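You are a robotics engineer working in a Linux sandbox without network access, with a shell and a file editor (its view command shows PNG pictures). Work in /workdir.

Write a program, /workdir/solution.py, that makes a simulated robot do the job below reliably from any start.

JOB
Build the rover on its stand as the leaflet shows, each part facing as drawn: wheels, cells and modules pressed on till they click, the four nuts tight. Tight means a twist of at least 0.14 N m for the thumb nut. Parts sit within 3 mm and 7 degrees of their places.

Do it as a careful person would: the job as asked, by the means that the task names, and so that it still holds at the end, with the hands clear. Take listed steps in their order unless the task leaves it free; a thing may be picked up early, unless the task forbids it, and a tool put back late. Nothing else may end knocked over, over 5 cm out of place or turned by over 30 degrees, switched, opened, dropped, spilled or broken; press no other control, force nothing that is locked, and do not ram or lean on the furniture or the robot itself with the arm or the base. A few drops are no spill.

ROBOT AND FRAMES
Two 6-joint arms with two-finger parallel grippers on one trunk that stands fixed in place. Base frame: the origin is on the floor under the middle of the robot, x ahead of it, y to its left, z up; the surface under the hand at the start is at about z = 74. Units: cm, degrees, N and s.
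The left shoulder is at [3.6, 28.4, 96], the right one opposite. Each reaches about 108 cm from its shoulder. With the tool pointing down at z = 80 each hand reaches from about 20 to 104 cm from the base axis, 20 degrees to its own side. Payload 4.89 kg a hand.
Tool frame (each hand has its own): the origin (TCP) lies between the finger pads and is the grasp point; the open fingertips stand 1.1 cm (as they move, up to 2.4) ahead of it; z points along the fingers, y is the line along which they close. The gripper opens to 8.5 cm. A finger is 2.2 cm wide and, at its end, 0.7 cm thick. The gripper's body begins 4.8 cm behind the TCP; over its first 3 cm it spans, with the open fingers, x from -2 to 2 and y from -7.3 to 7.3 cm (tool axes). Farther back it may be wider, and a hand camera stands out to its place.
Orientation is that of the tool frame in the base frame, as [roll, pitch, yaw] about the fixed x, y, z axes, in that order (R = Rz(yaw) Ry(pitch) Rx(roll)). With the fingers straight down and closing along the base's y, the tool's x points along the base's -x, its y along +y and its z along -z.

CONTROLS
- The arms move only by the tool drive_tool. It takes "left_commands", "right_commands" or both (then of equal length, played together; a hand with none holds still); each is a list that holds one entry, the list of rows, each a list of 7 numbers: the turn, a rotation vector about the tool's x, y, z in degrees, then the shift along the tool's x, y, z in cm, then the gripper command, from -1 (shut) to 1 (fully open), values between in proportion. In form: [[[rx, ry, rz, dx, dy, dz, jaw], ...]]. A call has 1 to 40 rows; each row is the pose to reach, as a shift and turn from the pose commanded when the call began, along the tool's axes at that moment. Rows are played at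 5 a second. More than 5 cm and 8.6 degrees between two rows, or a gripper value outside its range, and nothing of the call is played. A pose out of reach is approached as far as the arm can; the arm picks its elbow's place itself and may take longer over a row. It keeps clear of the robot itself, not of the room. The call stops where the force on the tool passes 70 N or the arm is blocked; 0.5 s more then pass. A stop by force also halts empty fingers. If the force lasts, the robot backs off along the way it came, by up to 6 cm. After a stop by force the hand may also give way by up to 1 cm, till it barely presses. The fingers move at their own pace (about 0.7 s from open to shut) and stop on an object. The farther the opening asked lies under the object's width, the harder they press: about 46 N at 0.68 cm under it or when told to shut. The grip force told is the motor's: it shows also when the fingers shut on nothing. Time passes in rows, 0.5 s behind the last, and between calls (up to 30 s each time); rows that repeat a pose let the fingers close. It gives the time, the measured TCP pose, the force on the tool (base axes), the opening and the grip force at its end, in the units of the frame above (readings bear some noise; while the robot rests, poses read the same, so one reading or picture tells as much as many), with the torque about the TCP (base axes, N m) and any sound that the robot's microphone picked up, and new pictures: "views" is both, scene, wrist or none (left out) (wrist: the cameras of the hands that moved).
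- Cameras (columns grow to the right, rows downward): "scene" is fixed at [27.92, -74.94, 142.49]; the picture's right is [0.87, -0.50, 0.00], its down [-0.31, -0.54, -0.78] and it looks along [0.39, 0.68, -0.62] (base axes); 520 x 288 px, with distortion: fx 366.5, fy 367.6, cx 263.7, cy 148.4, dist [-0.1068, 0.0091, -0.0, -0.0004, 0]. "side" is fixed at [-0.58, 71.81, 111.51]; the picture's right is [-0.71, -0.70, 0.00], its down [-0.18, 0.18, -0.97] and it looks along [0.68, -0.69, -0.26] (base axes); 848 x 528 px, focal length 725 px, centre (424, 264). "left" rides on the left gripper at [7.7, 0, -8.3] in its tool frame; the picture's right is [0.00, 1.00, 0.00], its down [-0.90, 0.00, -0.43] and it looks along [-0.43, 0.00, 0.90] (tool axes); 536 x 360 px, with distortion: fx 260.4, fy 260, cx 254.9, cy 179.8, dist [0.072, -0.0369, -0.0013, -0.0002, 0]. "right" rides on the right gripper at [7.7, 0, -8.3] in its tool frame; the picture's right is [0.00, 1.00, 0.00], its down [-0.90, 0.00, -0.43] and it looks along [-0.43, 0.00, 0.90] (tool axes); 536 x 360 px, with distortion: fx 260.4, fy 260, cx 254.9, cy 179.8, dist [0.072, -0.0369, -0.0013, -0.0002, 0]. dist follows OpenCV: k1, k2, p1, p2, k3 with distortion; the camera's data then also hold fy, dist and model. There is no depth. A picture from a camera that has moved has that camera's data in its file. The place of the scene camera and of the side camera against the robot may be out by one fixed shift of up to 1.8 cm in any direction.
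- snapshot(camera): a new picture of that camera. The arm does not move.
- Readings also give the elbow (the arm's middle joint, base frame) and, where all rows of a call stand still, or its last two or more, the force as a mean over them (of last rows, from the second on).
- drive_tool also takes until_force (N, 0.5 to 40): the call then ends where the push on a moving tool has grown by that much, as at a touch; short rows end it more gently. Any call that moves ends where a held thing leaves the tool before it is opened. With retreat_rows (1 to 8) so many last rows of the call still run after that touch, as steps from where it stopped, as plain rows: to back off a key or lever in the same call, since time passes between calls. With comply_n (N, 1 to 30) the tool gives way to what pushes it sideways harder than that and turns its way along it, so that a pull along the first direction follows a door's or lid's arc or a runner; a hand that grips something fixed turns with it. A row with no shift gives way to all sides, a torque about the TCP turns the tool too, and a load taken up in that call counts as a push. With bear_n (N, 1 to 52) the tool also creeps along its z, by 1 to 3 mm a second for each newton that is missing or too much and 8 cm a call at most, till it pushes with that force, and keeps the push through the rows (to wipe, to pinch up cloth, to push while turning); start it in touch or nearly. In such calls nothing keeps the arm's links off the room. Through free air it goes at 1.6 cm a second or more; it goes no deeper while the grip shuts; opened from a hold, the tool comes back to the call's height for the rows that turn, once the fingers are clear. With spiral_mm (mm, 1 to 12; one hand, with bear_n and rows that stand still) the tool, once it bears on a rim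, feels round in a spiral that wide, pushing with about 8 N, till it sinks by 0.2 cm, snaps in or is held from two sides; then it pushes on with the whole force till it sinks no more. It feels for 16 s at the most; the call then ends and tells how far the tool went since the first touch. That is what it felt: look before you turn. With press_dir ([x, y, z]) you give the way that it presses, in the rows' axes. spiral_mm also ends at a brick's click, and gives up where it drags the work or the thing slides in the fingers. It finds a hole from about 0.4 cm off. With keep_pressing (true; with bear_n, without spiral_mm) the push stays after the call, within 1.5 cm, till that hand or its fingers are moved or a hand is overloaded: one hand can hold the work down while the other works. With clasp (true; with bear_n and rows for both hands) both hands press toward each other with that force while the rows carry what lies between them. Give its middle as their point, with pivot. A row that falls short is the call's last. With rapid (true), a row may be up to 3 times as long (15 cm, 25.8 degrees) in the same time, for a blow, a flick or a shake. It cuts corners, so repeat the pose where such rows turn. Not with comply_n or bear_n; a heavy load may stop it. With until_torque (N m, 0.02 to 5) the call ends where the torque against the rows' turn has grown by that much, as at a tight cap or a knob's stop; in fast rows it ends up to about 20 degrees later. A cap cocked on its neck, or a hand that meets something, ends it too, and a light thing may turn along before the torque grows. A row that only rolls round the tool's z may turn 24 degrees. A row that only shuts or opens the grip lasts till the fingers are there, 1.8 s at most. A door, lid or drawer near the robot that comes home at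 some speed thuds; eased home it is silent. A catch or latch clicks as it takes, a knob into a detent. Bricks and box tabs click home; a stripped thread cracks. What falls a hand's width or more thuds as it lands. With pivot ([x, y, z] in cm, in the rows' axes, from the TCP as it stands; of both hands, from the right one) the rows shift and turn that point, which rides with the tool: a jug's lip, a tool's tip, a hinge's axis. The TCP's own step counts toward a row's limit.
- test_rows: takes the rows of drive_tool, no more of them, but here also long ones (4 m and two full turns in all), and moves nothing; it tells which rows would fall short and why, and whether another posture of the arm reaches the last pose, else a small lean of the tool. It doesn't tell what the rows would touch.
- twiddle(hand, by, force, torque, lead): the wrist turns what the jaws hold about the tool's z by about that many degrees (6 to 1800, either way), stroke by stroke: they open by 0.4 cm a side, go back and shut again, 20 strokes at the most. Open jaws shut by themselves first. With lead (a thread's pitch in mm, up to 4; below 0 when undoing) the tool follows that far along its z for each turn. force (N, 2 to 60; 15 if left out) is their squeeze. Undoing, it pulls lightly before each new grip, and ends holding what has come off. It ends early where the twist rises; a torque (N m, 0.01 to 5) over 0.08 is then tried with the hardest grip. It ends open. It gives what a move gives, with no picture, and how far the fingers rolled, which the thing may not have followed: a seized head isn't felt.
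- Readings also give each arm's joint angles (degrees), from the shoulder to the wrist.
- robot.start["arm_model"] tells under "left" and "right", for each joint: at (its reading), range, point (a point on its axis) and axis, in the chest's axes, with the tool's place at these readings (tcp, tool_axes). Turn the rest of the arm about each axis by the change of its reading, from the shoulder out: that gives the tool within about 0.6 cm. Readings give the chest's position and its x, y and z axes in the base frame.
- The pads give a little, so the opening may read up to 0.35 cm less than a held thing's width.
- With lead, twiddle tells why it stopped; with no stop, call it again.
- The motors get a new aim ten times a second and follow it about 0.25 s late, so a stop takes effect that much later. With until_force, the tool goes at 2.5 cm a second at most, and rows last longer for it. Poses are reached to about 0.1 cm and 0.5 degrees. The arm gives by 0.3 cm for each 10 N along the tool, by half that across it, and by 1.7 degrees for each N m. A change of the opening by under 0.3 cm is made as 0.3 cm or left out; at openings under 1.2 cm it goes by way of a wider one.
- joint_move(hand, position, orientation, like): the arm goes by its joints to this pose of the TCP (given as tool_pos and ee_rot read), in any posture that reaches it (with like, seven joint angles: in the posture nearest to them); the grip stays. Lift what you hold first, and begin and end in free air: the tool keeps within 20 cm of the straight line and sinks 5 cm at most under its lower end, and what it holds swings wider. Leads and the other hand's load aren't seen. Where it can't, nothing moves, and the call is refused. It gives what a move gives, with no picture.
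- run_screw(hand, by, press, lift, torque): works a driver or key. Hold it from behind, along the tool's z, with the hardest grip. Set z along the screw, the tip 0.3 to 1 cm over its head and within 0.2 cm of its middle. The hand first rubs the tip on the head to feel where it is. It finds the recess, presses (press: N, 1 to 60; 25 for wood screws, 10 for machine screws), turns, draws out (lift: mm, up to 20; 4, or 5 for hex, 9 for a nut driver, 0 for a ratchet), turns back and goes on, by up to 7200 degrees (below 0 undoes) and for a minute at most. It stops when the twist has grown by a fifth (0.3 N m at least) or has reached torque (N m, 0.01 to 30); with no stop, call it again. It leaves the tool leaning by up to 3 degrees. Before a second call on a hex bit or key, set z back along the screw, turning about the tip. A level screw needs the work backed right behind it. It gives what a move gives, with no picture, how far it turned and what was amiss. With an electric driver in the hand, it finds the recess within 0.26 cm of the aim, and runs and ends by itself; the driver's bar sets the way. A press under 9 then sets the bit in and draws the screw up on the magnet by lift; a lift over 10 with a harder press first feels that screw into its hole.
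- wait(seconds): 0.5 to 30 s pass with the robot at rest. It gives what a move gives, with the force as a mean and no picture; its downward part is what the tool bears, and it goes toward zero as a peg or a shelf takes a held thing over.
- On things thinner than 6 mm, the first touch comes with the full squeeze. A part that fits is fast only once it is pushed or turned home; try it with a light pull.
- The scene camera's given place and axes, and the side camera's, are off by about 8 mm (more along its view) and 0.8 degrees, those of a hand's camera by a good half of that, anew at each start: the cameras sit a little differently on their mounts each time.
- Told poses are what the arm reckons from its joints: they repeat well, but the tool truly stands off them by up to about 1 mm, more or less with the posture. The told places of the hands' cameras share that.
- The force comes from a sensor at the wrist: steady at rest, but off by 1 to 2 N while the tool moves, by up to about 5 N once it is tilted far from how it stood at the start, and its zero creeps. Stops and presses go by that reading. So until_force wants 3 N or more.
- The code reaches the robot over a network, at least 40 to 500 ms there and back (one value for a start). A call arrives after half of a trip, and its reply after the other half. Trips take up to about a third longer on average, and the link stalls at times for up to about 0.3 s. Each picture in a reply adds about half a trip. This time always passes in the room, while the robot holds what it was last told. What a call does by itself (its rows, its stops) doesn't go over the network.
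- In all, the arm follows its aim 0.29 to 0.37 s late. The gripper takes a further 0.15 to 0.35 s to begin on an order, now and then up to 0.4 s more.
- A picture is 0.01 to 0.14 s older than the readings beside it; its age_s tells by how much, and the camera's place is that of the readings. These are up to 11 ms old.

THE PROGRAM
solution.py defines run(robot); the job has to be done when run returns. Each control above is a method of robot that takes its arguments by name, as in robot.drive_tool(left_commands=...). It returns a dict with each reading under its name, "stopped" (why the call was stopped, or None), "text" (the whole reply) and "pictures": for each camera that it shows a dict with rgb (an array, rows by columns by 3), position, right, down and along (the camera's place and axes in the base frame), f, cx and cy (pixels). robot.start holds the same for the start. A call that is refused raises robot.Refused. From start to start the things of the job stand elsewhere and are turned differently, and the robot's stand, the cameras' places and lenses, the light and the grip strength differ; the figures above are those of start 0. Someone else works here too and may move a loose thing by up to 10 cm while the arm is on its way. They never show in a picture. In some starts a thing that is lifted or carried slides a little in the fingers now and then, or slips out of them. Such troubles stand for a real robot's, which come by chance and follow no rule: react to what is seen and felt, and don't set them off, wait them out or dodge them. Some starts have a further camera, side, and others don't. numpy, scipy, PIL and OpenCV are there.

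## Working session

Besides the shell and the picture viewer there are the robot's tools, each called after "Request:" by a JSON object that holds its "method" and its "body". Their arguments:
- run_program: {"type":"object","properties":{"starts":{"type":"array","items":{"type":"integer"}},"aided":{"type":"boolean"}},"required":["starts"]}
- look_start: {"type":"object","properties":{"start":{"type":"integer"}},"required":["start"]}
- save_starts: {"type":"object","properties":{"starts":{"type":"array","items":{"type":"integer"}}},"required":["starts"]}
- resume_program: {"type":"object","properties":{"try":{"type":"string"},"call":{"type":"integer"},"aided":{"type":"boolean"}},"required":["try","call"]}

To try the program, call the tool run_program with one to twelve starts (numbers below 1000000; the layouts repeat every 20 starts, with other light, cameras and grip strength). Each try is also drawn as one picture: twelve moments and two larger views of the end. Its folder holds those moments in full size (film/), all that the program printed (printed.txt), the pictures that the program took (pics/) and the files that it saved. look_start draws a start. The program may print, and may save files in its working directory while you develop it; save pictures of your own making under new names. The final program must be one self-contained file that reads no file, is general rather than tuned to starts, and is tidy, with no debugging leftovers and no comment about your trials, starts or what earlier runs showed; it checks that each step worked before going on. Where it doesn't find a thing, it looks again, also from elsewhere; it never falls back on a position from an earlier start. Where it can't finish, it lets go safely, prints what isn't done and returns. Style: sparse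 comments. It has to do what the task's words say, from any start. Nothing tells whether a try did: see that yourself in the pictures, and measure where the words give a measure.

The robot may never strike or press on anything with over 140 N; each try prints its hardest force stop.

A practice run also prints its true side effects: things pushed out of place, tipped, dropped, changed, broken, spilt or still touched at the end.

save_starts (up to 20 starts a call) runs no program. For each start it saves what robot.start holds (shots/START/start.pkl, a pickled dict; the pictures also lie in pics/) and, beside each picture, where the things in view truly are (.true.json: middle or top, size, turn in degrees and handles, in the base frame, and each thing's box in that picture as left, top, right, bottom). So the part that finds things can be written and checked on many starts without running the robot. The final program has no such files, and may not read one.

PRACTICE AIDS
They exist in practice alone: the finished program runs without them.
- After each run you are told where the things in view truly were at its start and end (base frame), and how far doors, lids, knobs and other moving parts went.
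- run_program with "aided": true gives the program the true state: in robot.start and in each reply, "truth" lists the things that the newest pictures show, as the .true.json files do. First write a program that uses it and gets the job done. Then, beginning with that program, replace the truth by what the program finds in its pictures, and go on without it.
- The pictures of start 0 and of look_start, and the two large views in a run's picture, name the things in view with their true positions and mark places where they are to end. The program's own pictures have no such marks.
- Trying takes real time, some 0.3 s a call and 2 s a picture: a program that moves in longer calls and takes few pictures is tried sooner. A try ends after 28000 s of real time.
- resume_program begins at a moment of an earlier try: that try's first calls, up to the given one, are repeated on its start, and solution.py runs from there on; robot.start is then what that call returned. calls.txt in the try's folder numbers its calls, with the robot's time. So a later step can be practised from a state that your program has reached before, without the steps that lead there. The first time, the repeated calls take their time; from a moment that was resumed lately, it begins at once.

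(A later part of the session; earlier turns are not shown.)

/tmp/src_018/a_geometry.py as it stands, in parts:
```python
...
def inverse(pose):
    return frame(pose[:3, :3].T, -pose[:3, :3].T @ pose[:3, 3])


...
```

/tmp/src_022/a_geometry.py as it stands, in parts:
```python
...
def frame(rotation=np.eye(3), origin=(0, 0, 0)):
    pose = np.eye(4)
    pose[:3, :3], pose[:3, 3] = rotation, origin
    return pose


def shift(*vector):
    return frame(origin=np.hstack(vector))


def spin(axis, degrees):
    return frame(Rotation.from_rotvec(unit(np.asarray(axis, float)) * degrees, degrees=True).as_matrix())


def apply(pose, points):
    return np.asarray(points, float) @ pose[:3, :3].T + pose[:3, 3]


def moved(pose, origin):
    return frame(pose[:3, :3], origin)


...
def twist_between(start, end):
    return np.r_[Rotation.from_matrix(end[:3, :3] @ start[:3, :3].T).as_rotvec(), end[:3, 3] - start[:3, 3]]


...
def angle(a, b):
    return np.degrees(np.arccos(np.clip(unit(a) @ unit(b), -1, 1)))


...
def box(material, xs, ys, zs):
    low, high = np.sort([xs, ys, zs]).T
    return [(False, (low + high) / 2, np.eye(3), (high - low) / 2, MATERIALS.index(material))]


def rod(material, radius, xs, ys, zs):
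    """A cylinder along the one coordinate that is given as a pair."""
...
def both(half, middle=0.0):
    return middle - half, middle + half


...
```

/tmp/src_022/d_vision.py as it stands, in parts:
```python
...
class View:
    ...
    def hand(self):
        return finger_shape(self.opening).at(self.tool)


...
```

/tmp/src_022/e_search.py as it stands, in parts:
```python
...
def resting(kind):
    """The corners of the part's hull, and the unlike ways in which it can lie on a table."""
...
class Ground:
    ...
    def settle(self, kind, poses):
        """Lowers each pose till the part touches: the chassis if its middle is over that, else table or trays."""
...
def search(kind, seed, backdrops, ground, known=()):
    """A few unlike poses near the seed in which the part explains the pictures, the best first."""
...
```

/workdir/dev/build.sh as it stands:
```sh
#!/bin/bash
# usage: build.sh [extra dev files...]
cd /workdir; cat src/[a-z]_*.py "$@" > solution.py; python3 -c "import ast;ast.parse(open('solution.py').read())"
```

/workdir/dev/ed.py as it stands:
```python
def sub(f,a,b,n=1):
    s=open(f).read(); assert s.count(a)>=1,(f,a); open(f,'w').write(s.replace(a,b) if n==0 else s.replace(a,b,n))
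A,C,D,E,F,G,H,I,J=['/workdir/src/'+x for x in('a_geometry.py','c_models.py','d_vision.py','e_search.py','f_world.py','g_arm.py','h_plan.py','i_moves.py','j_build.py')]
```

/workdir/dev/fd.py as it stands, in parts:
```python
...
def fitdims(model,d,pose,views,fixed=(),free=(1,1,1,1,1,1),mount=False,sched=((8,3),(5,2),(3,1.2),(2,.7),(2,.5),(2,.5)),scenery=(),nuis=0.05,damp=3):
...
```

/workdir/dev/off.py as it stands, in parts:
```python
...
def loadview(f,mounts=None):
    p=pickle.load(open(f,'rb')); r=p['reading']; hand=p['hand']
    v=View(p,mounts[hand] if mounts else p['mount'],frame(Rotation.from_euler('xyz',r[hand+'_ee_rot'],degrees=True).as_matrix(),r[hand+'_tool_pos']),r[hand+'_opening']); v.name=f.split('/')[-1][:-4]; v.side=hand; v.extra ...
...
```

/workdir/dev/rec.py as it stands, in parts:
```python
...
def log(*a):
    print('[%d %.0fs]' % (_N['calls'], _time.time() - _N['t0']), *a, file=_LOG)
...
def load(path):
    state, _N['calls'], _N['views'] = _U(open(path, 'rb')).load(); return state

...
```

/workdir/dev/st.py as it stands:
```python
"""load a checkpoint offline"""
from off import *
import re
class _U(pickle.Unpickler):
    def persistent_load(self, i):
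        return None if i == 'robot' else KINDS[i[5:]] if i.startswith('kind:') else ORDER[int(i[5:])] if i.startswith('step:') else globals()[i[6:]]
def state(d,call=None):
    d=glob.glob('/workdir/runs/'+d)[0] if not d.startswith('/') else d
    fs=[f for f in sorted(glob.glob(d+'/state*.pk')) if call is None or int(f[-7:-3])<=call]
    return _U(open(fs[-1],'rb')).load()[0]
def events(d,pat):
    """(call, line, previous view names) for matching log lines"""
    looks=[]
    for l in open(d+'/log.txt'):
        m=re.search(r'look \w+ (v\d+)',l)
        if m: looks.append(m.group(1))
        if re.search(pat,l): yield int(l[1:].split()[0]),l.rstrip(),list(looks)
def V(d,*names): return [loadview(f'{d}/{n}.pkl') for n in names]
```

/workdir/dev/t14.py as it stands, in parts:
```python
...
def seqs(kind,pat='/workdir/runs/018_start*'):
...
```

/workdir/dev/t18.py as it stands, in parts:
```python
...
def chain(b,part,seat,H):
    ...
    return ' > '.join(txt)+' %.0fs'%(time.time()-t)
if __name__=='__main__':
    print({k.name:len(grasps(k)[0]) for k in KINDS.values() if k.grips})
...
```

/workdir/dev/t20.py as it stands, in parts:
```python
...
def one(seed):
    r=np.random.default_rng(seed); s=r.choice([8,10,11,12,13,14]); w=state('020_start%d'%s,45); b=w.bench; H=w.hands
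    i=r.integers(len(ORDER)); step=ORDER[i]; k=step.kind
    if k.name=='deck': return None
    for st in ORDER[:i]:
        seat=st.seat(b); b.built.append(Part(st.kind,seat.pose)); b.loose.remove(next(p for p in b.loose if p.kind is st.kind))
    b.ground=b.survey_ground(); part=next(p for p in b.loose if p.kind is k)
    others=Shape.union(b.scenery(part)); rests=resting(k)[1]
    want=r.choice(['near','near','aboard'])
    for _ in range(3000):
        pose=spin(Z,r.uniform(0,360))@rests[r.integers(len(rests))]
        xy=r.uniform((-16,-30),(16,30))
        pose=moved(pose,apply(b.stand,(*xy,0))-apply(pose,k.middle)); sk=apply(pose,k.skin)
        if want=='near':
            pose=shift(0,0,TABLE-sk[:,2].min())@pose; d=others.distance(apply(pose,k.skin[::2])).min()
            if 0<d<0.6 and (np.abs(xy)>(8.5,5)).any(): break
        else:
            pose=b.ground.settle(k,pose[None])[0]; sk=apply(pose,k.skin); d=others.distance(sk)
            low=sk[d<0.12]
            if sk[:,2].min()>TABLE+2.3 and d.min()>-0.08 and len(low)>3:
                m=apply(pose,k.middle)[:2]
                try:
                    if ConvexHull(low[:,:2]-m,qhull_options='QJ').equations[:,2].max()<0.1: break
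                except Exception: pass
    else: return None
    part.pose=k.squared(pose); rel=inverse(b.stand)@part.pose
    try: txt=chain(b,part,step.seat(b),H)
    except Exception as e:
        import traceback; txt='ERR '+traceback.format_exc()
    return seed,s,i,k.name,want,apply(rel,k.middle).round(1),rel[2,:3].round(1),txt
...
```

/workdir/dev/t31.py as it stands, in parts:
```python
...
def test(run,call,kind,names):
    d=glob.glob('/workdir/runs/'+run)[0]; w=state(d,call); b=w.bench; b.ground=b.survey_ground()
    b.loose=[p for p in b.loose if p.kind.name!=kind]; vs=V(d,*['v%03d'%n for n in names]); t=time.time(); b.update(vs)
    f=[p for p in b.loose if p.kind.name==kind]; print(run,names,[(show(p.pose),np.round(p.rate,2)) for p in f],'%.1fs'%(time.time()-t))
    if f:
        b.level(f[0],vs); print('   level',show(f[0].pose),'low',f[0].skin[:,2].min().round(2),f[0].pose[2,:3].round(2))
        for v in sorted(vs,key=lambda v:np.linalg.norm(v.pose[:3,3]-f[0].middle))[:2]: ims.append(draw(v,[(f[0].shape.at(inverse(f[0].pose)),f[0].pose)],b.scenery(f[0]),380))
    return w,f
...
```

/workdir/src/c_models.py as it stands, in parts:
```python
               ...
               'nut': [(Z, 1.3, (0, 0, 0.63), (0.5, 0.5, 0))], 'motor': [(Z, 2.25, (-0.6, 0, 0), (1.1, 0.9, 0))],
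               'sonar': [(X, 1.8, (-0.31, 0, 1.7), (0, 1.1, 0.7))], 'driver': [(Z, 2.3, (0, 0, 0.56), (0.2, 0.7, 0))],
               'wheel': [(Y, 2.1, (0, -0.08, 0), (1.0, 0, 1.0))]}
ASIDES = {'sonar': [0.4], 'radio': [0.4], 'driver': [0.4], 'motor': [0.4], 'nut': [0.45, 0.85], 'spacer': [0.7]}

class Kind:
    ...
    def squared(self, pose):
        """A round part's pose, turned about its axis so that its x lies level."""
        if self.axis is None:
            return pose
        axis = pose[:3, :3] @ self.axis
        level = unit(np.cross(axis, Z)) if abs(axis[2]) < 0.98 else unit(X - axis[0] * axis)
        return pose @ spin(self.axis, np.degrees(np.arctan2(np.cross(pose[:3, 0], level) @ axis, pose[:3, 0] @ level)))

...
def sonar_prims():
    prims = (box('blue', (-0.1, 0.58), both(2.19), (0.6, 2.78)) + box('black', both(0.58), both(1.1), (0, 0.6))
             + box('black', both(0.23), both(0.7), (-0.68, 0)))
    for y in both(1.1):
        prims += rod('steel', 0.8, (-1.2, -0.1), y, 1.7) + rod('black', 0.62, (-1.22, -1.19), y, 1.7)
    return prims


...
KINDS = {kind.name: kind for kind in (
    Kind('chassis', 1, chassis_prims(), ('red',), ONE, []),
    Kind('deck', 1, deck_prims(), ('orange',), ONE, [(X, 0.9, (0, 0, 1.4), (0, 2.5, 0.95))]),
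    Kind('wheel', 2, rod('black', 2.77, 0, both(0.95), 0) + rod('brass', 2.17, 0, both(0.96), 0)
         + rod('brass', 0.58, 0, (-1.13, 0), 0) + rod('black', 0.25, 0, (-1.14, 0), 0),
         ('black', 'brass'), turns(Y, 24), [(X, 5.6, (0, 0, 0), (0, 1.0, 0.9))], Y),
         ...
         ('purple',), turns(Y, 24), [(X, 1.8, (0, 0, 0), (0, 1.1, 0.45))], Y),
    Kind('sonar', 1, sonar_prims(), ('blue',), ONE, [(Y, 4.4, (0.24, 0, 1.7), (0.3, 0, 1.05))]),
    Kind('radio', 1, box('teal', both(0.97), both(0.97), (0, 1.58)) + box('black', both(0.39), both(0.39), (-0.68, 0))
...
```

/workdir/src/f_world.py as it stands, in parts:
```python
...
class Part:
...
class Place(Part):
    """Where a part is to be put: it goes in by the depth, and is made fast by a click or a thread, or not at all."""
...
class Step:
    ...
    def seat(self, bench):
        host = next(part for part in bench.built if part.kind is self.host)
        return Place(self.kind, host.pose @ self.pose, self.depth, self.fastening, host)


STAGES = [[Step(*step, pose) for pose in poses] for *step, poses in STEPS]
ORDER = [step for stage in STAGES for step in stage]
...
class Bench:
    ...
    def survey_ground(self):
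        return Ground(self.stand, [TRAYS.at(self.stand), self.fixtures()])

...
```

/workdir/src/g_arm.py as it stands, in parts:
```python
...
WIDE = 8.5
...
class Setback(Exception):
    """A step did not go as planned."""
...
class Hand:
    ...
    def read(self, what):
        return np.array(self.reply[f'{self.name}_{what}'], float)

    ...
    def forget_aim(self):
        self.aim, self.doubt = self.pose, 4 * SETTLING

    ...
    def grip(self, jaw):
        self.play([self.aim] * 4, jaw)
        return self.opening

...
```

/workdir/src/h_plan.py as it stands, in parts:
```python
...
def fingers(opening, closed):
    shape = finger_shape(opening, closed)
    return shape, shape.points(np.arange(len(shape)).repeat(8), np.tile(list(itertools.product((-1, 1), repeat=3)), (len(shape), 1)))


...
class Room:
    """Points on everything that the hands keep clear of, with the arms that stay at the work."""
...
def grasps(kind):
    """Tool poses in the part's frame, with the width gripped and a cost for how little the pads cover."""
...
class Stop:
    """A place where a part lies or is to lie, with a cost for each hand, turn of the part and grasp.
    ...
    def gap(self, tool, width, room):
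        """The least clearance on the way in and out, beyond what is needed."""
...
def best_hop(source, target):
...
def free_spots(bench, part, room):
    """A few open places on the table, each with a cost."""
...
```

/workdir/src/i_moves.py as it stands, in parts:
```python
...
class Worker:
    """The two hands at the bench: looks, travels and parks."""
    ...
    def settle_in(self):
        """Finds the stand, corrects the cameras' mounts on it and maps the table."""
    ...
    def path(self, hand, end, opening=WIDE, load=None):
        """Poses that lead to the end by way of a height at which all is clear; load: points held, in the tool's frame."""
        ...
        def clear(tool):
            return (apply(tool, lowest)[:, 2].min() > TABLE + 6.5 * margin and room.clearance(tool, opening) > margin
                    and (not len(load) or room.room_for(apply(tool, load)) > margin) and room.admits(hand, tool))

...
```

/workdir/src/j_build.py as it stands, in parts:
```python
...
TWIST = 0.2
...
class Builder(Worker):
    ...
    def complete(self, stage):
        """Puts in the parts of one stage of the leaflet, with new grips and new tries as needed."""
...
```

```bash
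cd /workdir/dev && cat > t32.py <<'EOF'
from t14 import *
def model(d):
    p=box('blue',(d.b0,d.b1),both(d.W),(d.z0,d.z1))+box('black',both(d.fx),both(d.fy),(0,d.z0))+box('black',both(d.px),both(d.py),(-d.pz,0))
    for y in both(d.ey): p+=rod('steel',d.R,(d.e,d.b0),y,d.ez)+rod('black',d.r,(d.e-0.01,d.b0),y,d.ez)
    return p
d0=dict(b0=-0.1,b1=0.58,W=2.19,z0=0.6,z1=2.78,fx=0.58,fy=1.1,px=0.23,py=0.7,pz=0.68,ey=1.1,R=0.8,r=0.62,e=-1.2,ez=1.7)
out={}
def go(tag,name,pose,views):
    with contextlib.redirect_stdout(io.StringIO()): dd,p,off,E=fitdims(model,d0,pose,views,nuis=0.03,sched=((5,2),(3,1.2),(2,.7),(2,.5)),damp=6)
    out.setdefault(tag,[]).append(list(dd.values())+[p[2,3]])
for d,pose,views in seqs('sonar','/workdir/runs/02[0-3]_start*'):
    go('upright' if pose[2,2]>.9 else 'eyesdown' if pose[2,0]>.9 else 'other',d,pose,views)
def P(xyz,rpy): return frame(Rotation.from_euler('xyz',rpy,degrees=True).as_matrix(),xyz)
go('eyesup','',P([57.015,-8.783,75.858],[-2.75,89.97,-19.73]),[loadview('/workdir/runs/022_start25/v%d.pkl'%i) for i in range(195,201)])
go('eyesup','',P([77.259,-4.18,75.84],[8.77,89.98,-176.64]),[loadview('/workdir/runs/022_start36/v%d.pkl'%i) for i in range(187,191)])
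print(list(d0)); print('was     ',np.array(list(d0.values())))
for k,v in out.items(): print(k.ljust(8),np.median(v,0).round(2),len(v))
EOF
OMP_NUM_THREADS=1 python3 t32.py
```

```text
['b0', 'b1', 'W', 'z0', 'z1', 'fx', 'fy', 'px', 'py', 'pz', 'ey', 'R', 'r', 'e', 'ez']
was      [-0.1   0.58  2.19  0.6   2.78  0.58  1.1   0.23  0.7   0.68  1.1   0.8   0.62 -1.2   1.7 ]
eyesdown [-0.11  0.57  2.17  0.61  2.77  0.58  1.09  0.19  0.69  0.69  1.09  0.77  0.62 -1.18  1.73 75.19] 31
upright  [-0.18  0.6   2.16  0.58  2.71  0.59  1.09  0.23  0.7   0.68  1.19  0.77  0.65 -1.21  1.7  75.27] 16
other    [-0.15  0.5   2.18  0.6   2.77  0.56  1.09  0.15  0.7   0.64  1.2   0.8   0.63 -1.21  1.61 74.64] 1
eyesup   [-0.12  0.5   2.18  0.6   2.79  0.57  1.09  0.21  0.69  0.69  1.2   0.82  0.62 -1.2   1.69 75.82] 2
```

```bash
cd /workdir/dev && cat > /tmp/e4.py <<'EOF'
from ed import *
sub(C,"box('blue', (-0.1, 0.58), both(2.19), (0.6, 2.78))","box('blue', (-0.13, 0.57), both(2.18), (0.6, 2.77))")
sub(C,"""    for y in both(1.1):
        prims += rod('steel', 0.8, (-1.2, -0.1), y, 1.7) + rod('black', 0.62, (-1.22, -1.19), y, 1.7)""","""    for y in both(1.19):
        prims += rod('steel', 0.79, (-1.19, 0), y, 1.7) + rod('black', 0.62, (-1.2, 0), y, 1.7)""")
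sub(C,"[(Y, 4.4, (0.24, 0, 1.7), (0.3, 0, 1.05))]","[(Y, 4.4, (0.22, 0, 1.7), (0.3, 0, 1.05))]")
EOF
PYTHONPATH=. python3 /tmp/e4.py
cat > t33.py <<'EOF'
from t18 import *
from t31 import test
for run,call,kind,names in (('022_start20',480,'board',(146,147,148,149)),('022_start38',480,'board',(167,168)),('022_start25',522,'sonar',(199,200)),('022_start36',525,'sonar',(187,188,189,190))):
    w,f=test(run,call,kind,names); b=w.bench; b.failed.clear(); step=next(s for s in ORDER if s not in w.done)
    print('   ',chain(b,f[0],step.seat(b),w.hands))
EOF
OMP_NUM_THREADS=1 python3 t33.py
```

```text
022_start20 (146, 147, 148, 149) [('[49.439  6.77  75.749] [179.59   5.18  53.68]', array([2.75, 0.45, 0.99]))] 1.7s
   level [49.439  6.77  75.749] [179.55   5.22  53.67] low 73.99 [-0.09  0.01 -1.  ]
    r3.0(39/54)tab > r2.2(50/30)tab > r0.1(0/0) 2s
022_start38 (167, 168) [('[ 87.332 -12.308  75.71 ] [-178.69    5.57  171.46]', array([2.8 , 0.43, 1.  ]))] 0.8s
   level [ 87.325 -12.307  75.719] [-178.61    5.86  171.43] low 73.9 [-0.1  -0.02 -0.99]
    r0.3(6/6)tab > r3.4(54/39)tab > r2.1(50/30)tab > r0.1(0/0) 3s
022_start25 (199, 200) [('[57.009 -8.755 75.867] [12.37 88.66 -4.53]', array([2.08, 0.63, 0.34]))] 0.5s
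   level [56.993 -8.754 75.896] [13.62 89.94 -3.24] low 75.32 [-1.  0.  0.]
    shove sonar [2.3 0. ] tilt 0 z78.9 0.3s > shove sonar [2.3 0. ] tilt 0 z78.9 0.3s > shove sonar [2.3 0. ] tilt 0 z78.9 0.3s > shove sonar [2.3 0. ] tilt 0 z78.9 0.3s > r3.9(29/59)slot 10s
022_start36 (187, 188, 189, 190) [('[77.259 -4.175 75.807] [ -5.49  89.3  169.26]', array([1.61, 0.49, 0.57]))] 0.9s
   level [77.267 -4.179 75.821] [  4.61  89.98 179.32] low 75.24 [-1.  0.  0.]
    shove sonar [2.3 0. ] tilt 0 z78.9 0.4s > shove sonar [2.3 0. ] tilt 0 z78.9 0.5s > shove sonar [2.3 0. ] tilt 0 z78.9 0.4s > r3.3(44/44)slot > l0.2(0/0) 8s
```

```bash
cd /workdir/dev && cat > t34.py <<'EOF'
from t18 import *
from t31 import test
w,f=test('022_start36',525,'sonar',(187,188,189,190)); b=w.bench; b.failed.clear(); p=f[0]
room=Room(b,[p]); s=Stop(Place(p.kind,p.pose),room,w.hands); G=grasps(p.kind)
for i in np.nonzero(np.isfinite(s.bounds.min(0)))[0]:
    t=s.tools[0,i]
    if G[1][i]==4.4 and angle(t[:3,2],-Z)<35: 
        print(G[0][i][:3,3].round(2),'tilt %.0f'%angle(t[:3,2],-Z),'tip %.2f'%apply(t,fingers(4.85,4.4)[1])[:,2].min(),'gap %.2f'%s.gap(t,4.4,room),'cost %.2f'%G[2][i])
print(best_hop(s,s).cost)
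EOF
OMP_NUM_THREADS=1 python3 t34.py | awk 'NR<8 || NR%6==0' | head -30
```

```text
022_start36 (187, 188, 189, 190) [('[77.259 -4.175 75.807] [ -5.49  89.3  169.26]', array([1.61, 0.49, 0.57]))] 1.1s
   level [77.267 -4.179 75.821] [  4.61  89.98 179.32] low 75.24 [-1.  0.  0.]
[-1.03  0.    1.36] tilt 15 tip 74.48 gap -0.45 cost 0.03
[-1.14  0.    1.75] tilt 15 tip 74.59 gap -0.45 cost 0.19
[-0.93  0.    0.98] tilt 15 tip 74.38 gap -0.46 cost 0.19
[-1.28  0.    1.3 ] tilt 15 tip 74.73 gap -0.43 cost 0.01
[-1.38  0.    1.68] tilt 15 tip 74.84 gap -0.33 cost 0.18
[-1.34  0.    1.7 ] tilt 0 tip 75.00 gap -0.29 cost 0.03
[-1.8  0.   1.7] tilt 0 tip 75.46 gap 0.17 cost 0.67
[-1.28  0.    2.1 ] tilt 15 tip 74.73 gap -0.41 cost 0.01
[-0.71  0.    2.24] tilt 30 tip 74.11 gap -0.45 cost 0.03
[-0.99  0.    2.86] tilt 30 tip 74.39 gap -0.48 cost 0.21
[-1.47  0.    3.14] tilt 30 tip 74.88 gap -0.31 cost 1.11
[-1.38  0.    1.68] tilt 15 tip 74.84 gap -0.33 cost 0.18
[-1.34  0.    2.1 ] tilt 0 tip 75.00 gap -0.29 cost 0.19
[-1.8  0.   2.1] tilt 0 tip 75.46 gap 0.17 cost 0.94
[-1.18  0.    2.49] tilt 15 tip 74.63 gap -0.48 cost 0.17
[-0.95  0.    2.38] tilt 30 tip 74.35 gap -0.45 cost 0.00
[-1.43  0.    2.65] tilt 30 tip 74.84 gap -0.35 cost 0.35
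```

```bash
cd /workdir/dev && cat > t35.py <<'EOF'
"""every resting attitude of every kind in the open: is there a chain?"""
from t18 import *
from multiprocessing import Pool
import warnings; warnings.simplefilter('ignore')
def setup(name,s=13):
    w=state('020_start%d'%s,45); b=w.bench
    i=next(i for i,st in enumerate(ORDER) if st.kind.name==name); step=ORDER[i]
    for st in ORDER[:i]:
        seat=st.seat(b); b.built.append(Part(st.kind,seat.pose)); b.loose.remove(next(p for p in b.loose if p.kind is st.kind))
    b.ground=b.survey_ground(); return w,b,step,next(p for p in b.loose if p.kind is step.kind)
def stability(k,rest):
    sk=apply(rest,k.skin); m=apply(rest,k.middle); low=sk[sk[:,2]<sk[:,2].min()+0.04]
    margin=-ConvexHull(low[:,:2]-m[:2],qhull_options='QJ').equations[:,2].max(); return np.degrees(np.arctan2(margin,m[2]-sk[:,2].min()))
def one(job):
    name,j,yaw=job; w,b,step,part=setup(name); k=part.kind; rest=resting(k)[1][j]
    spot=free_spots(b,part,Room(b,[part]))[0][0]; pose=spin(Z,yaw)@rest
    part.pose=k.squared(b.ground.settle(k,moved(pose,spot-apply(pose,k.middle))[None])[0])
    return name,rest[2,:3].round(2),'stab %.0f'%stability(k,rest),yaw,chain(b,part,step.seat(b),w.hands)
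if __name__=='__main__':
    jobs=[(n,j,yaw) for n in sys.argv[1:] for j in range(len(resting(KINDS[n])[1])) for yaw in (20,)]
    for r in Pool(2).imap(one,jobs): print(*r[:4],r[4][:150].replace('shove','SHOVE'))
EOF
OMP_NUM_THREADS=1 python3 t35.py sonar board driver radio motor wheel cell nut spacer deck
```

```text
(no output)
```

```bash
cd /workdir/dev && OMP_NUM_THREADS=1 python3 -u t35.py sonar board driver radio motor wheel cell nut spacer deck; echo rc $?; tail -5 t18.py | cut -c1-80
```

```text
rc 0
    w=state('020_start15',455); b=w.bench; step=next(s for s in ORDER if s not i
    n=next(p for p in b.loose if p.kind.name=='driver'); p0=n.pose; print(chain(
    w=state('020_start15',42); b=w.bench;
    n=next(p for p in b.loose if p.kind.name=='driver'); print(chain(b,n,None,w.
    w=state('020_start14',399); print([show(p.pose) for p in w.bench.loose if p.
```

```bash
cd /workdir/dev && sed -i 's/    for r in Pool(2).imap(one,jobs)/    for r in Pool(2).map(one,jobs,1)/' t35.py && OMP_NUM_THREADS=1 python3 -u t35.py sonar board driver radio motor wheel cell nut spacer deck; echo rc $?
```

```text
rc 1Traceback (most recent call last):
  File "/workdir/dev/t35.py", line 21, in <module>
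    for r in Pool(2).map(one,jobs,1): print(*r[:4],r[4][:150].replace('shove','SHOVE'))
                                             ~^^^^
TypeError: 'NoneType' object is not subscriptable
```

```bash
cd /workdir/dev && grep -n "def one" -A6 t35.py | tail -3; OMP_NUM_THREADS=1 python3 -c "
from t35 import *
print(one(('sonar',0,20)))"
```

```text
18-    return name,rest[2,:3].round(2),'stab %.0f'%stability(k,rest),yaw,chain(b,part,step.seat(b),w.hands)
19-if __name__=='__main__':
20-    jobs=[(n,j,yaw) for n in sys.argv[1:] for j in range(len(resting(KINDS[n])[1])) for yaw in (20,)]Traceback (most recent call last):
  File "<string>", line 3, in <module>
    print(one(('sonar',0,20)))
          ~~~^^^^^^^^^^^^^^^^
  File "/workdir/dev/t35.py", line 15, in one
    name,j,yaw=job; w,b,step,part=setup(name); k=part.kind; rest=resting(k)[1][j]
                                  ~~~~~^^^^^^
  File "/workdir/dev/t35.py", line 9, in setup
    seat=st.seat(b); b.built.append(Part(st.kind,seat.pose)); b.loose.remove(next(p for p in b.loose if p.kind is st.kind))
                                                                             ~~~~^^^^^^^^^^^^^^^^^^^^^^^^^^^^^^^^^^^^^^^^^
StopIteration
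```

```bash
cd /workdir/dev && ls ../runs/020_start13/state* | head -3; cat >> st.py <<'EOF'
def first_state(d):
    d=glob.glob('/workdir/runs/'+d)[0]; return _U(open(sorted(glob.glob(d+'/state*.pk'))[0],'rb')).load()[0]
EOF
sed -i "s/w=state('020_start%d'%s,45)/w=first_state('022_start%d'%s)/; s/def setup(name,s=13)/def setup(name,s=23)/" t35.py; OMP_NUM_THREADS=1 python3 -u t35.py sonar board driver radio motor wheel cell nut spacer deck; echo rc $?
```

```text
../runs/020_start13/state0042.pk
../runs/020_start13/state0087.pk
../runs/020_start13/state0111.pk
sonar [-1.  0. -0.] stab 60 20 SHOVE sonar [2.3 0. ] tilt 0 z77.6 0.1s > SHOVE sonar [2.3 0. ] tilt 0 z77.6 0.1s > SHOVE sonar [2.3 0. ] tilt 0 z77.6 0.1s > SHOVE sonar [2.3 0. ] ti
sonar [ 1. -0.  0.] stab 19 20 r2.7(44/45)slot > l0.2(0/0) 1s
sonar [ 0.86 -0.    0.52] stab 11 20 r1.4(43/15) 0s
sonar [ 0.26  0.   -0.96] stab 16 20 r2.1(44/29)tab > r2.8(44/45)slot > l0.2(0/0) 2s
sonar [ 0.  0. -1.] stab -1 20 r2.9(29/60)tab > r2.4(44/44)slot > r0.7(0/0) 2s
sonar [-0.    0.65  0.76] stab 1 20 r3.1(25/14)slot > l0.2(0/0) 1s
sonar [-0.   -0.65  0.76] stab 1 20 l2.8(25/15)slot > l0.2(0/0) 1s
sonar [0. 0. 1.] stab 2 20 r0.2(0/0) 0s
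sonar [0.19 0.98 0.  ] stab 6 20 r4.9(60/30)slot > r0.7(0/0) 1s
sonar [ 0.19 -0.98  0.  ] stab 6 20 r5.1(46/45)slot > l0.2(0/0) 1s
sonar [0. 1. 0.] stab -1 20 r4.4(59/30)slot > r0.7(0/0) 1s
sonar [-0. -1.  0.] stab -1 20 r4.6(44/45)slot > l0.2(0/0) 1s
sonar [ 0.42 -0.86 -0.28] stab 1 20 r5.0(25/25)tab > r7.8(52/60)slot > l0.2(0/0) 2s
sonar [ 0.42  0.86 -0.28] stab 1 20 r8.0(52/60)slot > r0.7(0/0) 1s
board [ 0.12  0.   -0.99] stab 24 20 r3.2(38/54)tab > r2.2(50/29)tab > r0.2(0/0) 2s
board [-0.  0.  1.] stab 11 20 r0.1(0/0) 0s
board [-0.38  0.    0.92] stab 11 20 r0.3(7/14) 0s
board [0.38 0.   0.92] stab 11 20 r0.3(7/15) 0s
board [-0.99  0.    0.15] stab 10 20 r3.0(36/45)tab > r0.1(0/0) 1s
board [ 0.99 -0.    0.15] stab 10 20 r2.5(36/45)tab > r0.1(0/0) 1s
board [ 0.99  0.   -0.13] stab 4 20 r3.4(37/59)tab > r0.1(0/0) 1s
board [-0.   -0.99  0.15] stab 6 20 r2.3(51/29)tab > r0.1(0/0) 1s
board [0.   0.99 0.15] stab 6 20 r2.3(51/30)tab > r0.1(0/0) 1s
driver [ 0.98  0.   -0.21] stab 18 20 l0.8(12/9)tab > l3.0(20/59)tab > l0.3(0/0) 4s
driver [1. 0. 0.] stab 5 20 l0.6(0/9)tab > l3.2(20/59)tab > l0.4(0/0) 4s
driver [-0.99  0.    0.16] stab 14 20 l0.7(5/5)tab > l3.1(20/59)tab > l0.4(0/0) 4s
driver [ 0.  0. -1.] stab 35 20 l0.0(0/0)tab > l4.2(45/54)tab > l2.9(20/59)tab > l0.3(0/0) 6s
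driver [-0.71  0.    0.7 ] stab 3 20 l1.4(15/30)tab > l0.4(0/0) 2s
driver [-0.    0.88 -0.48] stab 23 20 l1.7(31/30)tab > l4.4(45/54)tab > l2.9(20/59)tab > l0.3(0/0) 8s
driver [0. 0. 1.] stab 10 20 l0.5(0/0) 0s
driver [0.   0.99 0.16] stab 13 20 l3.0(20/59)tab > l0.4(0/0) 3s
driver [-0. -1.  0.] stab 4 20 l3.2(59/30)tab > l0.3(0/0) 2s
driver [-0.   -0.81  0.59] stab 6 20 l2.0(39/15) 0s
radio [1. 0. 0.] stab 26 20 r3.0(44/45)tab > l0.2(0/0) 1s
radio [-0.66  0.66 -0.36] stab 0 20 SHOVE radio [2.3 0. ] tilt 0 z78.6 0.1s > SHOVE radio [2.3 0. ] tilt 0 z78.6 0.1s > SHOVE radio [2.3 0. ] tilt 0 z78.6 0.1s > SHOVE radio [2.3 0. ] ti
radio [-0.  0.  1.] stab 12 20 l0.2(0/0) 0s
radio [ 0.  0. -1.] stab 4 20 r2.8(45/45)tab > r3.0(44/45)tab > l0.2(0/0) 3s
motor [0. 1. 0.] stab 43 20 l0.3(0/0)tab > l3.5(59/30)tab > l0.9(0/0) 6s
motor [-0.  0.  1.] stab 39 20 l0.8(0/0) 1s
motor [ 0.  0. -1.] stab 39 20 r0.4(0/0)tab > l3.6(30/60)tab > l3.9(29/59)tab > l0.8(0/0) 8s
motor [-0.23 -0.77  0.6 ] stab -1 20 l2.6(15/45)tab > r0.9(0/0) 2s
motor [-0.23 -0.77 -0.6 ] stab -1 20 l2.7(15/45)tab > l3.5(30/60)tab > l3.9(29/59)tab > l0.8(0/0) 8s
motor [-0.24  0.69 -0.69] stab -2 20 l2.6(20/30)tab > l3.5(59/30)tab > l0.9(0/0) 5s
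motor [-0.24  0.69  0.69] stab -2 20 r2.6(20/30)tab > l1.0(0/0) 2s
motor [-0.3  -0.95  0.  ] stab 3 20 l2.2(2/2)tab > l5.4(47/45)tab > l0.8(0/0) 5s
motor [1. 0. 0.] stab 16 20 l2.9(29/59)tab > l0.8(0/0) 3s
motor [ 0.86 -0.52  0.  ] stab 10 20 l2.3(1/1)tab > l4.2(52/45)tab > l0.8(0/0) 5s
motor [-1.  0.  0.] stab 14 20 l2.7(44/45)tab > l0.8(0/0) 2s
wheel [ 0. -1.  0.] stab 71 20 l3.1(30/59)tab > l1.6(0/15) 3s
wheel [0. 1. 0.] stab 27 20 l5.0(59/33) 2s
wheel [ 0.99 -0.    0.13] stab 8 20 l1.8(0/15) 1s
cell [-0.14  0.   -0.99] stab 8 20 l0.4(0/0) 0s
cell [-0.  1.  0.] stab 16 20 l2.6(59/29) 0s
cell [-0. -1.  0.] stab 15 20 l2.8(60/30) 0s
nut [0. 0. 1.] stab 47 20 l0.4(0/0) 1s
nut [ 0.  0. -1.] stab 58 20 l3.7(59/30)tab > l3.0(59/29)tab > l0.4(0/0) 10s
nut [-0.12  0.7   0.7 ] stab -2 20 l1.6(45/0) 0s
nut [-0.06  1.    0.  ] stab 7 20 l3.5(44/45)tab > l0.4(0/0) 4s
spacer [1. 0. 0.] stab 10 20 l0.2(0/0)tab > l4.1(59/30) 9s
spacer [0. 0. 1.] stab 21 20 l0.2(0/0) 2s
deck [0. 0. 1.] stab 87 20 r1.1(0/0) 0s
deck [ 0.  0. -1.] stab 8 20 SHOVE deck [2.3 0. ] tilt 0 z78.3 0.4s > SHOVE deck [2.3 0. ] tilt 0 z78.3 0.4s > SHOVE deck [2.3 0. ] tilt 0 z78.3 0.2s > SHOVE deck [2.3 0. ] tilt 0
deck [ 0.2   0.   -0.98] stab 4 20 SHOVE deck [2.3 0. ] tilt 0 z79.7 0.4s > SHOVE deck [2.3 0. ] tilt 0 z79.7 0.3s > SHOVE deck [2.3 0. ] tilt 0 z79.7 0.2s > SHOVE deck [2.3 0. ] tilt 0
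deck [-0.25  0.   -0.97] stab 2 20 SHOVE deck [2.3 0. ] tilt 0 z80.0 0.4s > SHOVE deck [2.3 0. ] tilt 0 z80.0 0.3s > SHOVE deck [2.3 0. ] tilt 0 z80.0 0.2s > SHOVE deck [2.3 0. ] tilt 0
deck [ 0. -1.  0.] stab 1 20 l2.7(44/45) 0s
deck [0. 1. 0.] stab 1 20 r3.4(59/29) 0s
deck [1. 0. 0.] stab 1 20 SHOVE deck [2.3 0. ] tilt 0 z89.7 0.2s > SHOVE deck [2.3 0. ] tilt 0 z89.7 0.2s > SHOVE deck [2.3 0. ] tilt 0 z89.7 0.2s > SHOVE deck [2.3 0. ] tilt 0
deck [-1.  0.  0.] stab 1 20 SHOVE deck [2.3 0. ] tilt 0 z89.7 0.2s > SHOVE deck [2.3 0. ] tilt 0 z89.7 0.2s > SHOVE deck [2.3 0. ] tilt 0 z89.7 0.2s > SHOVE deck [2.3 0. ] tilt 0
rc 0
```

```bash
cd /workdir/dev && cat > /tmp/e5.py <<'EOF'
from ed import *
sub(C,"""               'sonar': [(X, 1.8, (-0.31, 0, 1.7), (0, 1.1, 0.7))], 'driver': [(Z, 2.3, (0, 0, 0.56), (0.2, 0.7, 0))],
               'wheel': [(Y, 2.1, (0, -0.08, 0), (1.0, 0, 1.0))]}
ASIDES = {'sonar': [0.4],""","""               'sonar': [(X, 1.8, (-0.31, 0, 1.7), (0, 1.1, 0.7)), (Y, 4.38, (0, 0, 1.7), (0.13, 0, 0.25))],
               'driver': [(Z, 2.3, (0, 0, 0.56), (0.2, 0.7, 0))], 'wheel': [(Y, 2.1, (0, -0.08, 0), (1.0, 0, 1.0))]}
ASIDES = {'sonar': [0.4, 0.85],""")
EOF
PYTHONPATH=. python3 /tmp/e5.py; OMP_NUM_THREADS=1 python3 t33.py | tail -6;  OMP_NUM_THREADS=1 python3 -u t35.py sonar | head -4
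```

```text
022_start25 (199, 200) [('[57.009 -8.755 75.867] [12.37 88.66 -4.53]', array([2.08, 0.63, 0.34]))] 0.4s
   level [56.993 -8.754 75.896] [13.62 89.94 -3.24] low 75.32 [-1.  0.  0.]
    r5.4(44/45)slot > l0.2(0/0) 3s
022_start36 (187, 188, 189, 190) [('[77.259 -4.175 75.807] [ -5.49  89.3  169.26]', array([1.61, 0.49, 0.57]))] 0.7s
   level [77.267 -4.179 75.821] [  4.61  89.98 179.32] low 75.24 [-1.  0.  0.]
    r6.3(44/44)slot > l0.2(0/0) 1s
sonar [-1.  0. -0.] stab 60 20 r1.8(0/0)tab > r5.1(59/29)slot > l0.2(0/0) 3s
sonar [ 1. -0.  0.] stab 19 20 r2.7(44/45)slot > l0.2(0/0) 2s
sonar [ 0.86 -0.    0.52] stab 11 20 r1.4(43/15) 0s
sonar [ 0.26  0.   -0.96] stab 16 20 r2.1(44/29)tab > r2.8(44/45)slot > l0.2(0/0) 3sTraceback (most recent call last):
  File "/workdir/dev/t35.py", line 21, in <module>
    for r in Pool(2).map(one,jobs,1): print(*r[:4],r[4][:150].replace('shove','SHOVE'))
                                      ~~~~~^^^^^^^^^^^^^^^^^^^^^^^^^^^^^^^^^^^^^^^^^^^^
BrokenPipeError: [Errno 32] Broken pipe
```

```bash
cd /workdir/dev && cat > t36.py <<'EOF'
import re,glob,sys
for d in sorted(glob.glob('/workdir/runs/0[12][0-9]_start*')):
    if d.split('/')[-1]<'018': continue
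    L=open(d+'/log.txt').read().split('\n'); kind=None; t0=None
    for i,l in enumerate(L):
        m=re.search(r'plan (\w+) ',l)
        if m: kind=m.group(1); pl=l
        if '] hold [' in l: ih=i; t0=[x for x in L[:i] if ' t' in x and 'drive_tool' in x][-1]
        if 'left the tool' in l and 'drive_tool' in l:
            g=lambda s:(int(re.search(r' t(\d+) ',s).group(1)),re.search(r' t\d+ (\[[^\]]*\])',s).group(1))
            n=sum('drive_tool' in x for x in L[ih:i+1])
            print(d.split('/')[-1],kind,'call#%d'%n,'rows',re.search(r'drive_tool (\d+)',l).group(1),re.search(r'stopped in row (\d+)',l).group(1) if 'stopped in row' in l else '-',g(t0),g(l),'seat' if pl.endswith('seat') else 'layover')
EOF
python3 t36.py | sed 's/  */ /g'
```

```text
019_start4 cell call#2 rows 24 4 (887, '[71.49 17.89 76.73]') (890, '[69.95 17.49 86.13]') seat
019_start4 spacer call#2 rows 16 9 (1392, '[34.3 26.04 76.94]') (1396, '[40.99 21.03 84.99]') seat
020_start10 cell call#2 rows 16 5 (380, '[74.26 32.81 76.8 ]') (384, '[70.36 28.21 86.23]') seat
020_start12 board call#2 rows 11 8 (204, '[55.98 -6.92 76.68]') (208, '[ 44.31 -28.56 83.74]') layover
020_start13 cell call#2 rows 13 4 (489, '[58.82 40.17 76.81]') (494, '[58.92 32.92 86.25]') seat
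020_start14 sonar call#2 rows 20 15 (1772, '[ 55.12 -16.88 76.69]') (1779, '[63.62 -6.64 84.34]') layover
020_start9 nut call#2 rows 7 7 (769, '[ 44.21 -15.09 76.94]') (773, '[56.96 -6.16 85.45]') seat
021_start17 nut call#2 rows 20 4 (254, '[ 68.46 -26.49 76.7 ]') (257, '[ 68.74 -26.58 84.09]') layover
022_start20 board call#2 rows 15 5 (1652, '[54.31 8.16 76.91]') (1656, '[57.26 8.19 89.36]') seat
022_start38 board call#2 rows 22 9 (1527, '[ 83.57 -25.51 76.83]') (1532, '[ 80.47 -15.4 86.84]') seat
```

```bash
cd /workdir && cat > dev/stress.py <<'EOF'


# ---- stress harness: deliberate drops, short nut runs
_S = {'n': {}, 'rng': None}
DROP_P, DROP_MAX = {'deck': 0.35, 'sonar': 0.35, 'board': 0.4, 'driver': 0.3, 'radio': 0.3, 'wheel': 0.25, 'motor': 0.22, 'cell': 0.3, 'nut': 0.13, 'spacer': 0.15}, 1
_move0 = Worker.move
def _move(self, hand, end, jaw=None, load=None):
    hold = getattr(self, 'hold', None)
    if _S['rng'] is None: _S['rng'] = np.random.default_rng(int(abs(hand.robot.start['left_tool_pos'][0] * 1000 + np.asarray(hand.robot.start['pictures']['scene']['rgb'], float).sum())) % 100000)
    rng = _S['rng']
    if load is None or not hold or _S['n'].get(hold.kind.name, 0) >= DROP_MAX or rng.random() > DROP_P[hold.kind.name]:
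        return _move0(self, hand, end, jaw, load)
    _S['n'][hold.kind.name] = _S['n'].get(hold.kind.name, 0) + 1
    poses = self.path(hand, end, hand.opening, load); k = int(rng.integers(2, max(3, min(len(poses) - 1, 12)))); rows = []
    for i, pose in enumerate(poses[:k + 3]):
        t = twist_between(np.eye(4), inverse(hand.aim) @ pose)
        rows.append([*np.degrees(t[:3]).tolist(), *t[3:].tolist(), -1.0 if i < k else float(min(1, (hold.width + 2) / WIDE * 2 - 1))])
    hand.call('drive_tool', **{hand.name + '_commands': [rows]}); hand.forget_aim(); hand.jaw = min(WIDE, hold.width + 2); hand.grip(hand.jaw)
    log('FORCED DROP', hold.kind.name, 'row', k, 'of', len(poses), poses[min(k + 1, len(poses) - 1)][:3, 3].round(1))
    raise Setback('forced drop')
Worker.move = _move
def _screw(self, hand, end):
    width = self.hold.width; self.hold = None
    hand.call('twiddle', hand=hand.name, by=200, force=20, torque=TWIST, lead=1.0); hand.forget_aim(); hand.jaw = max(hand.opening, width + 0.8)
Builder.screw = _screw
_confirm0 = Builder.confirm
def _confirm(self, hand, step):
    if step.kind.name != 'nut': return _confirm0(self, hand, step)
    self.bench.built.append(Part(step.kind, shift(0, 0, 0.5) @ step.seat(self.bench).pose)); self.bench.ground = self.bench.survey_ground(); self.done.append(step)
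Builder.confirm = _confirm
def _build(self):
    self.settle_in()
    for stage in STAGES:
        try: self.complete(stage)
        except Setback as s:
            log('STAGE FAILED', s); print('STAGE FAILED', s)
            if stage[0].kind.name in ('deck', 'board', 'motor'): raise
Builder.build = _build
EOF
dev/build.sh dev/rec.py dev/stress.py; cp -r src /tmp/src_024
```

```text
(no output)
```

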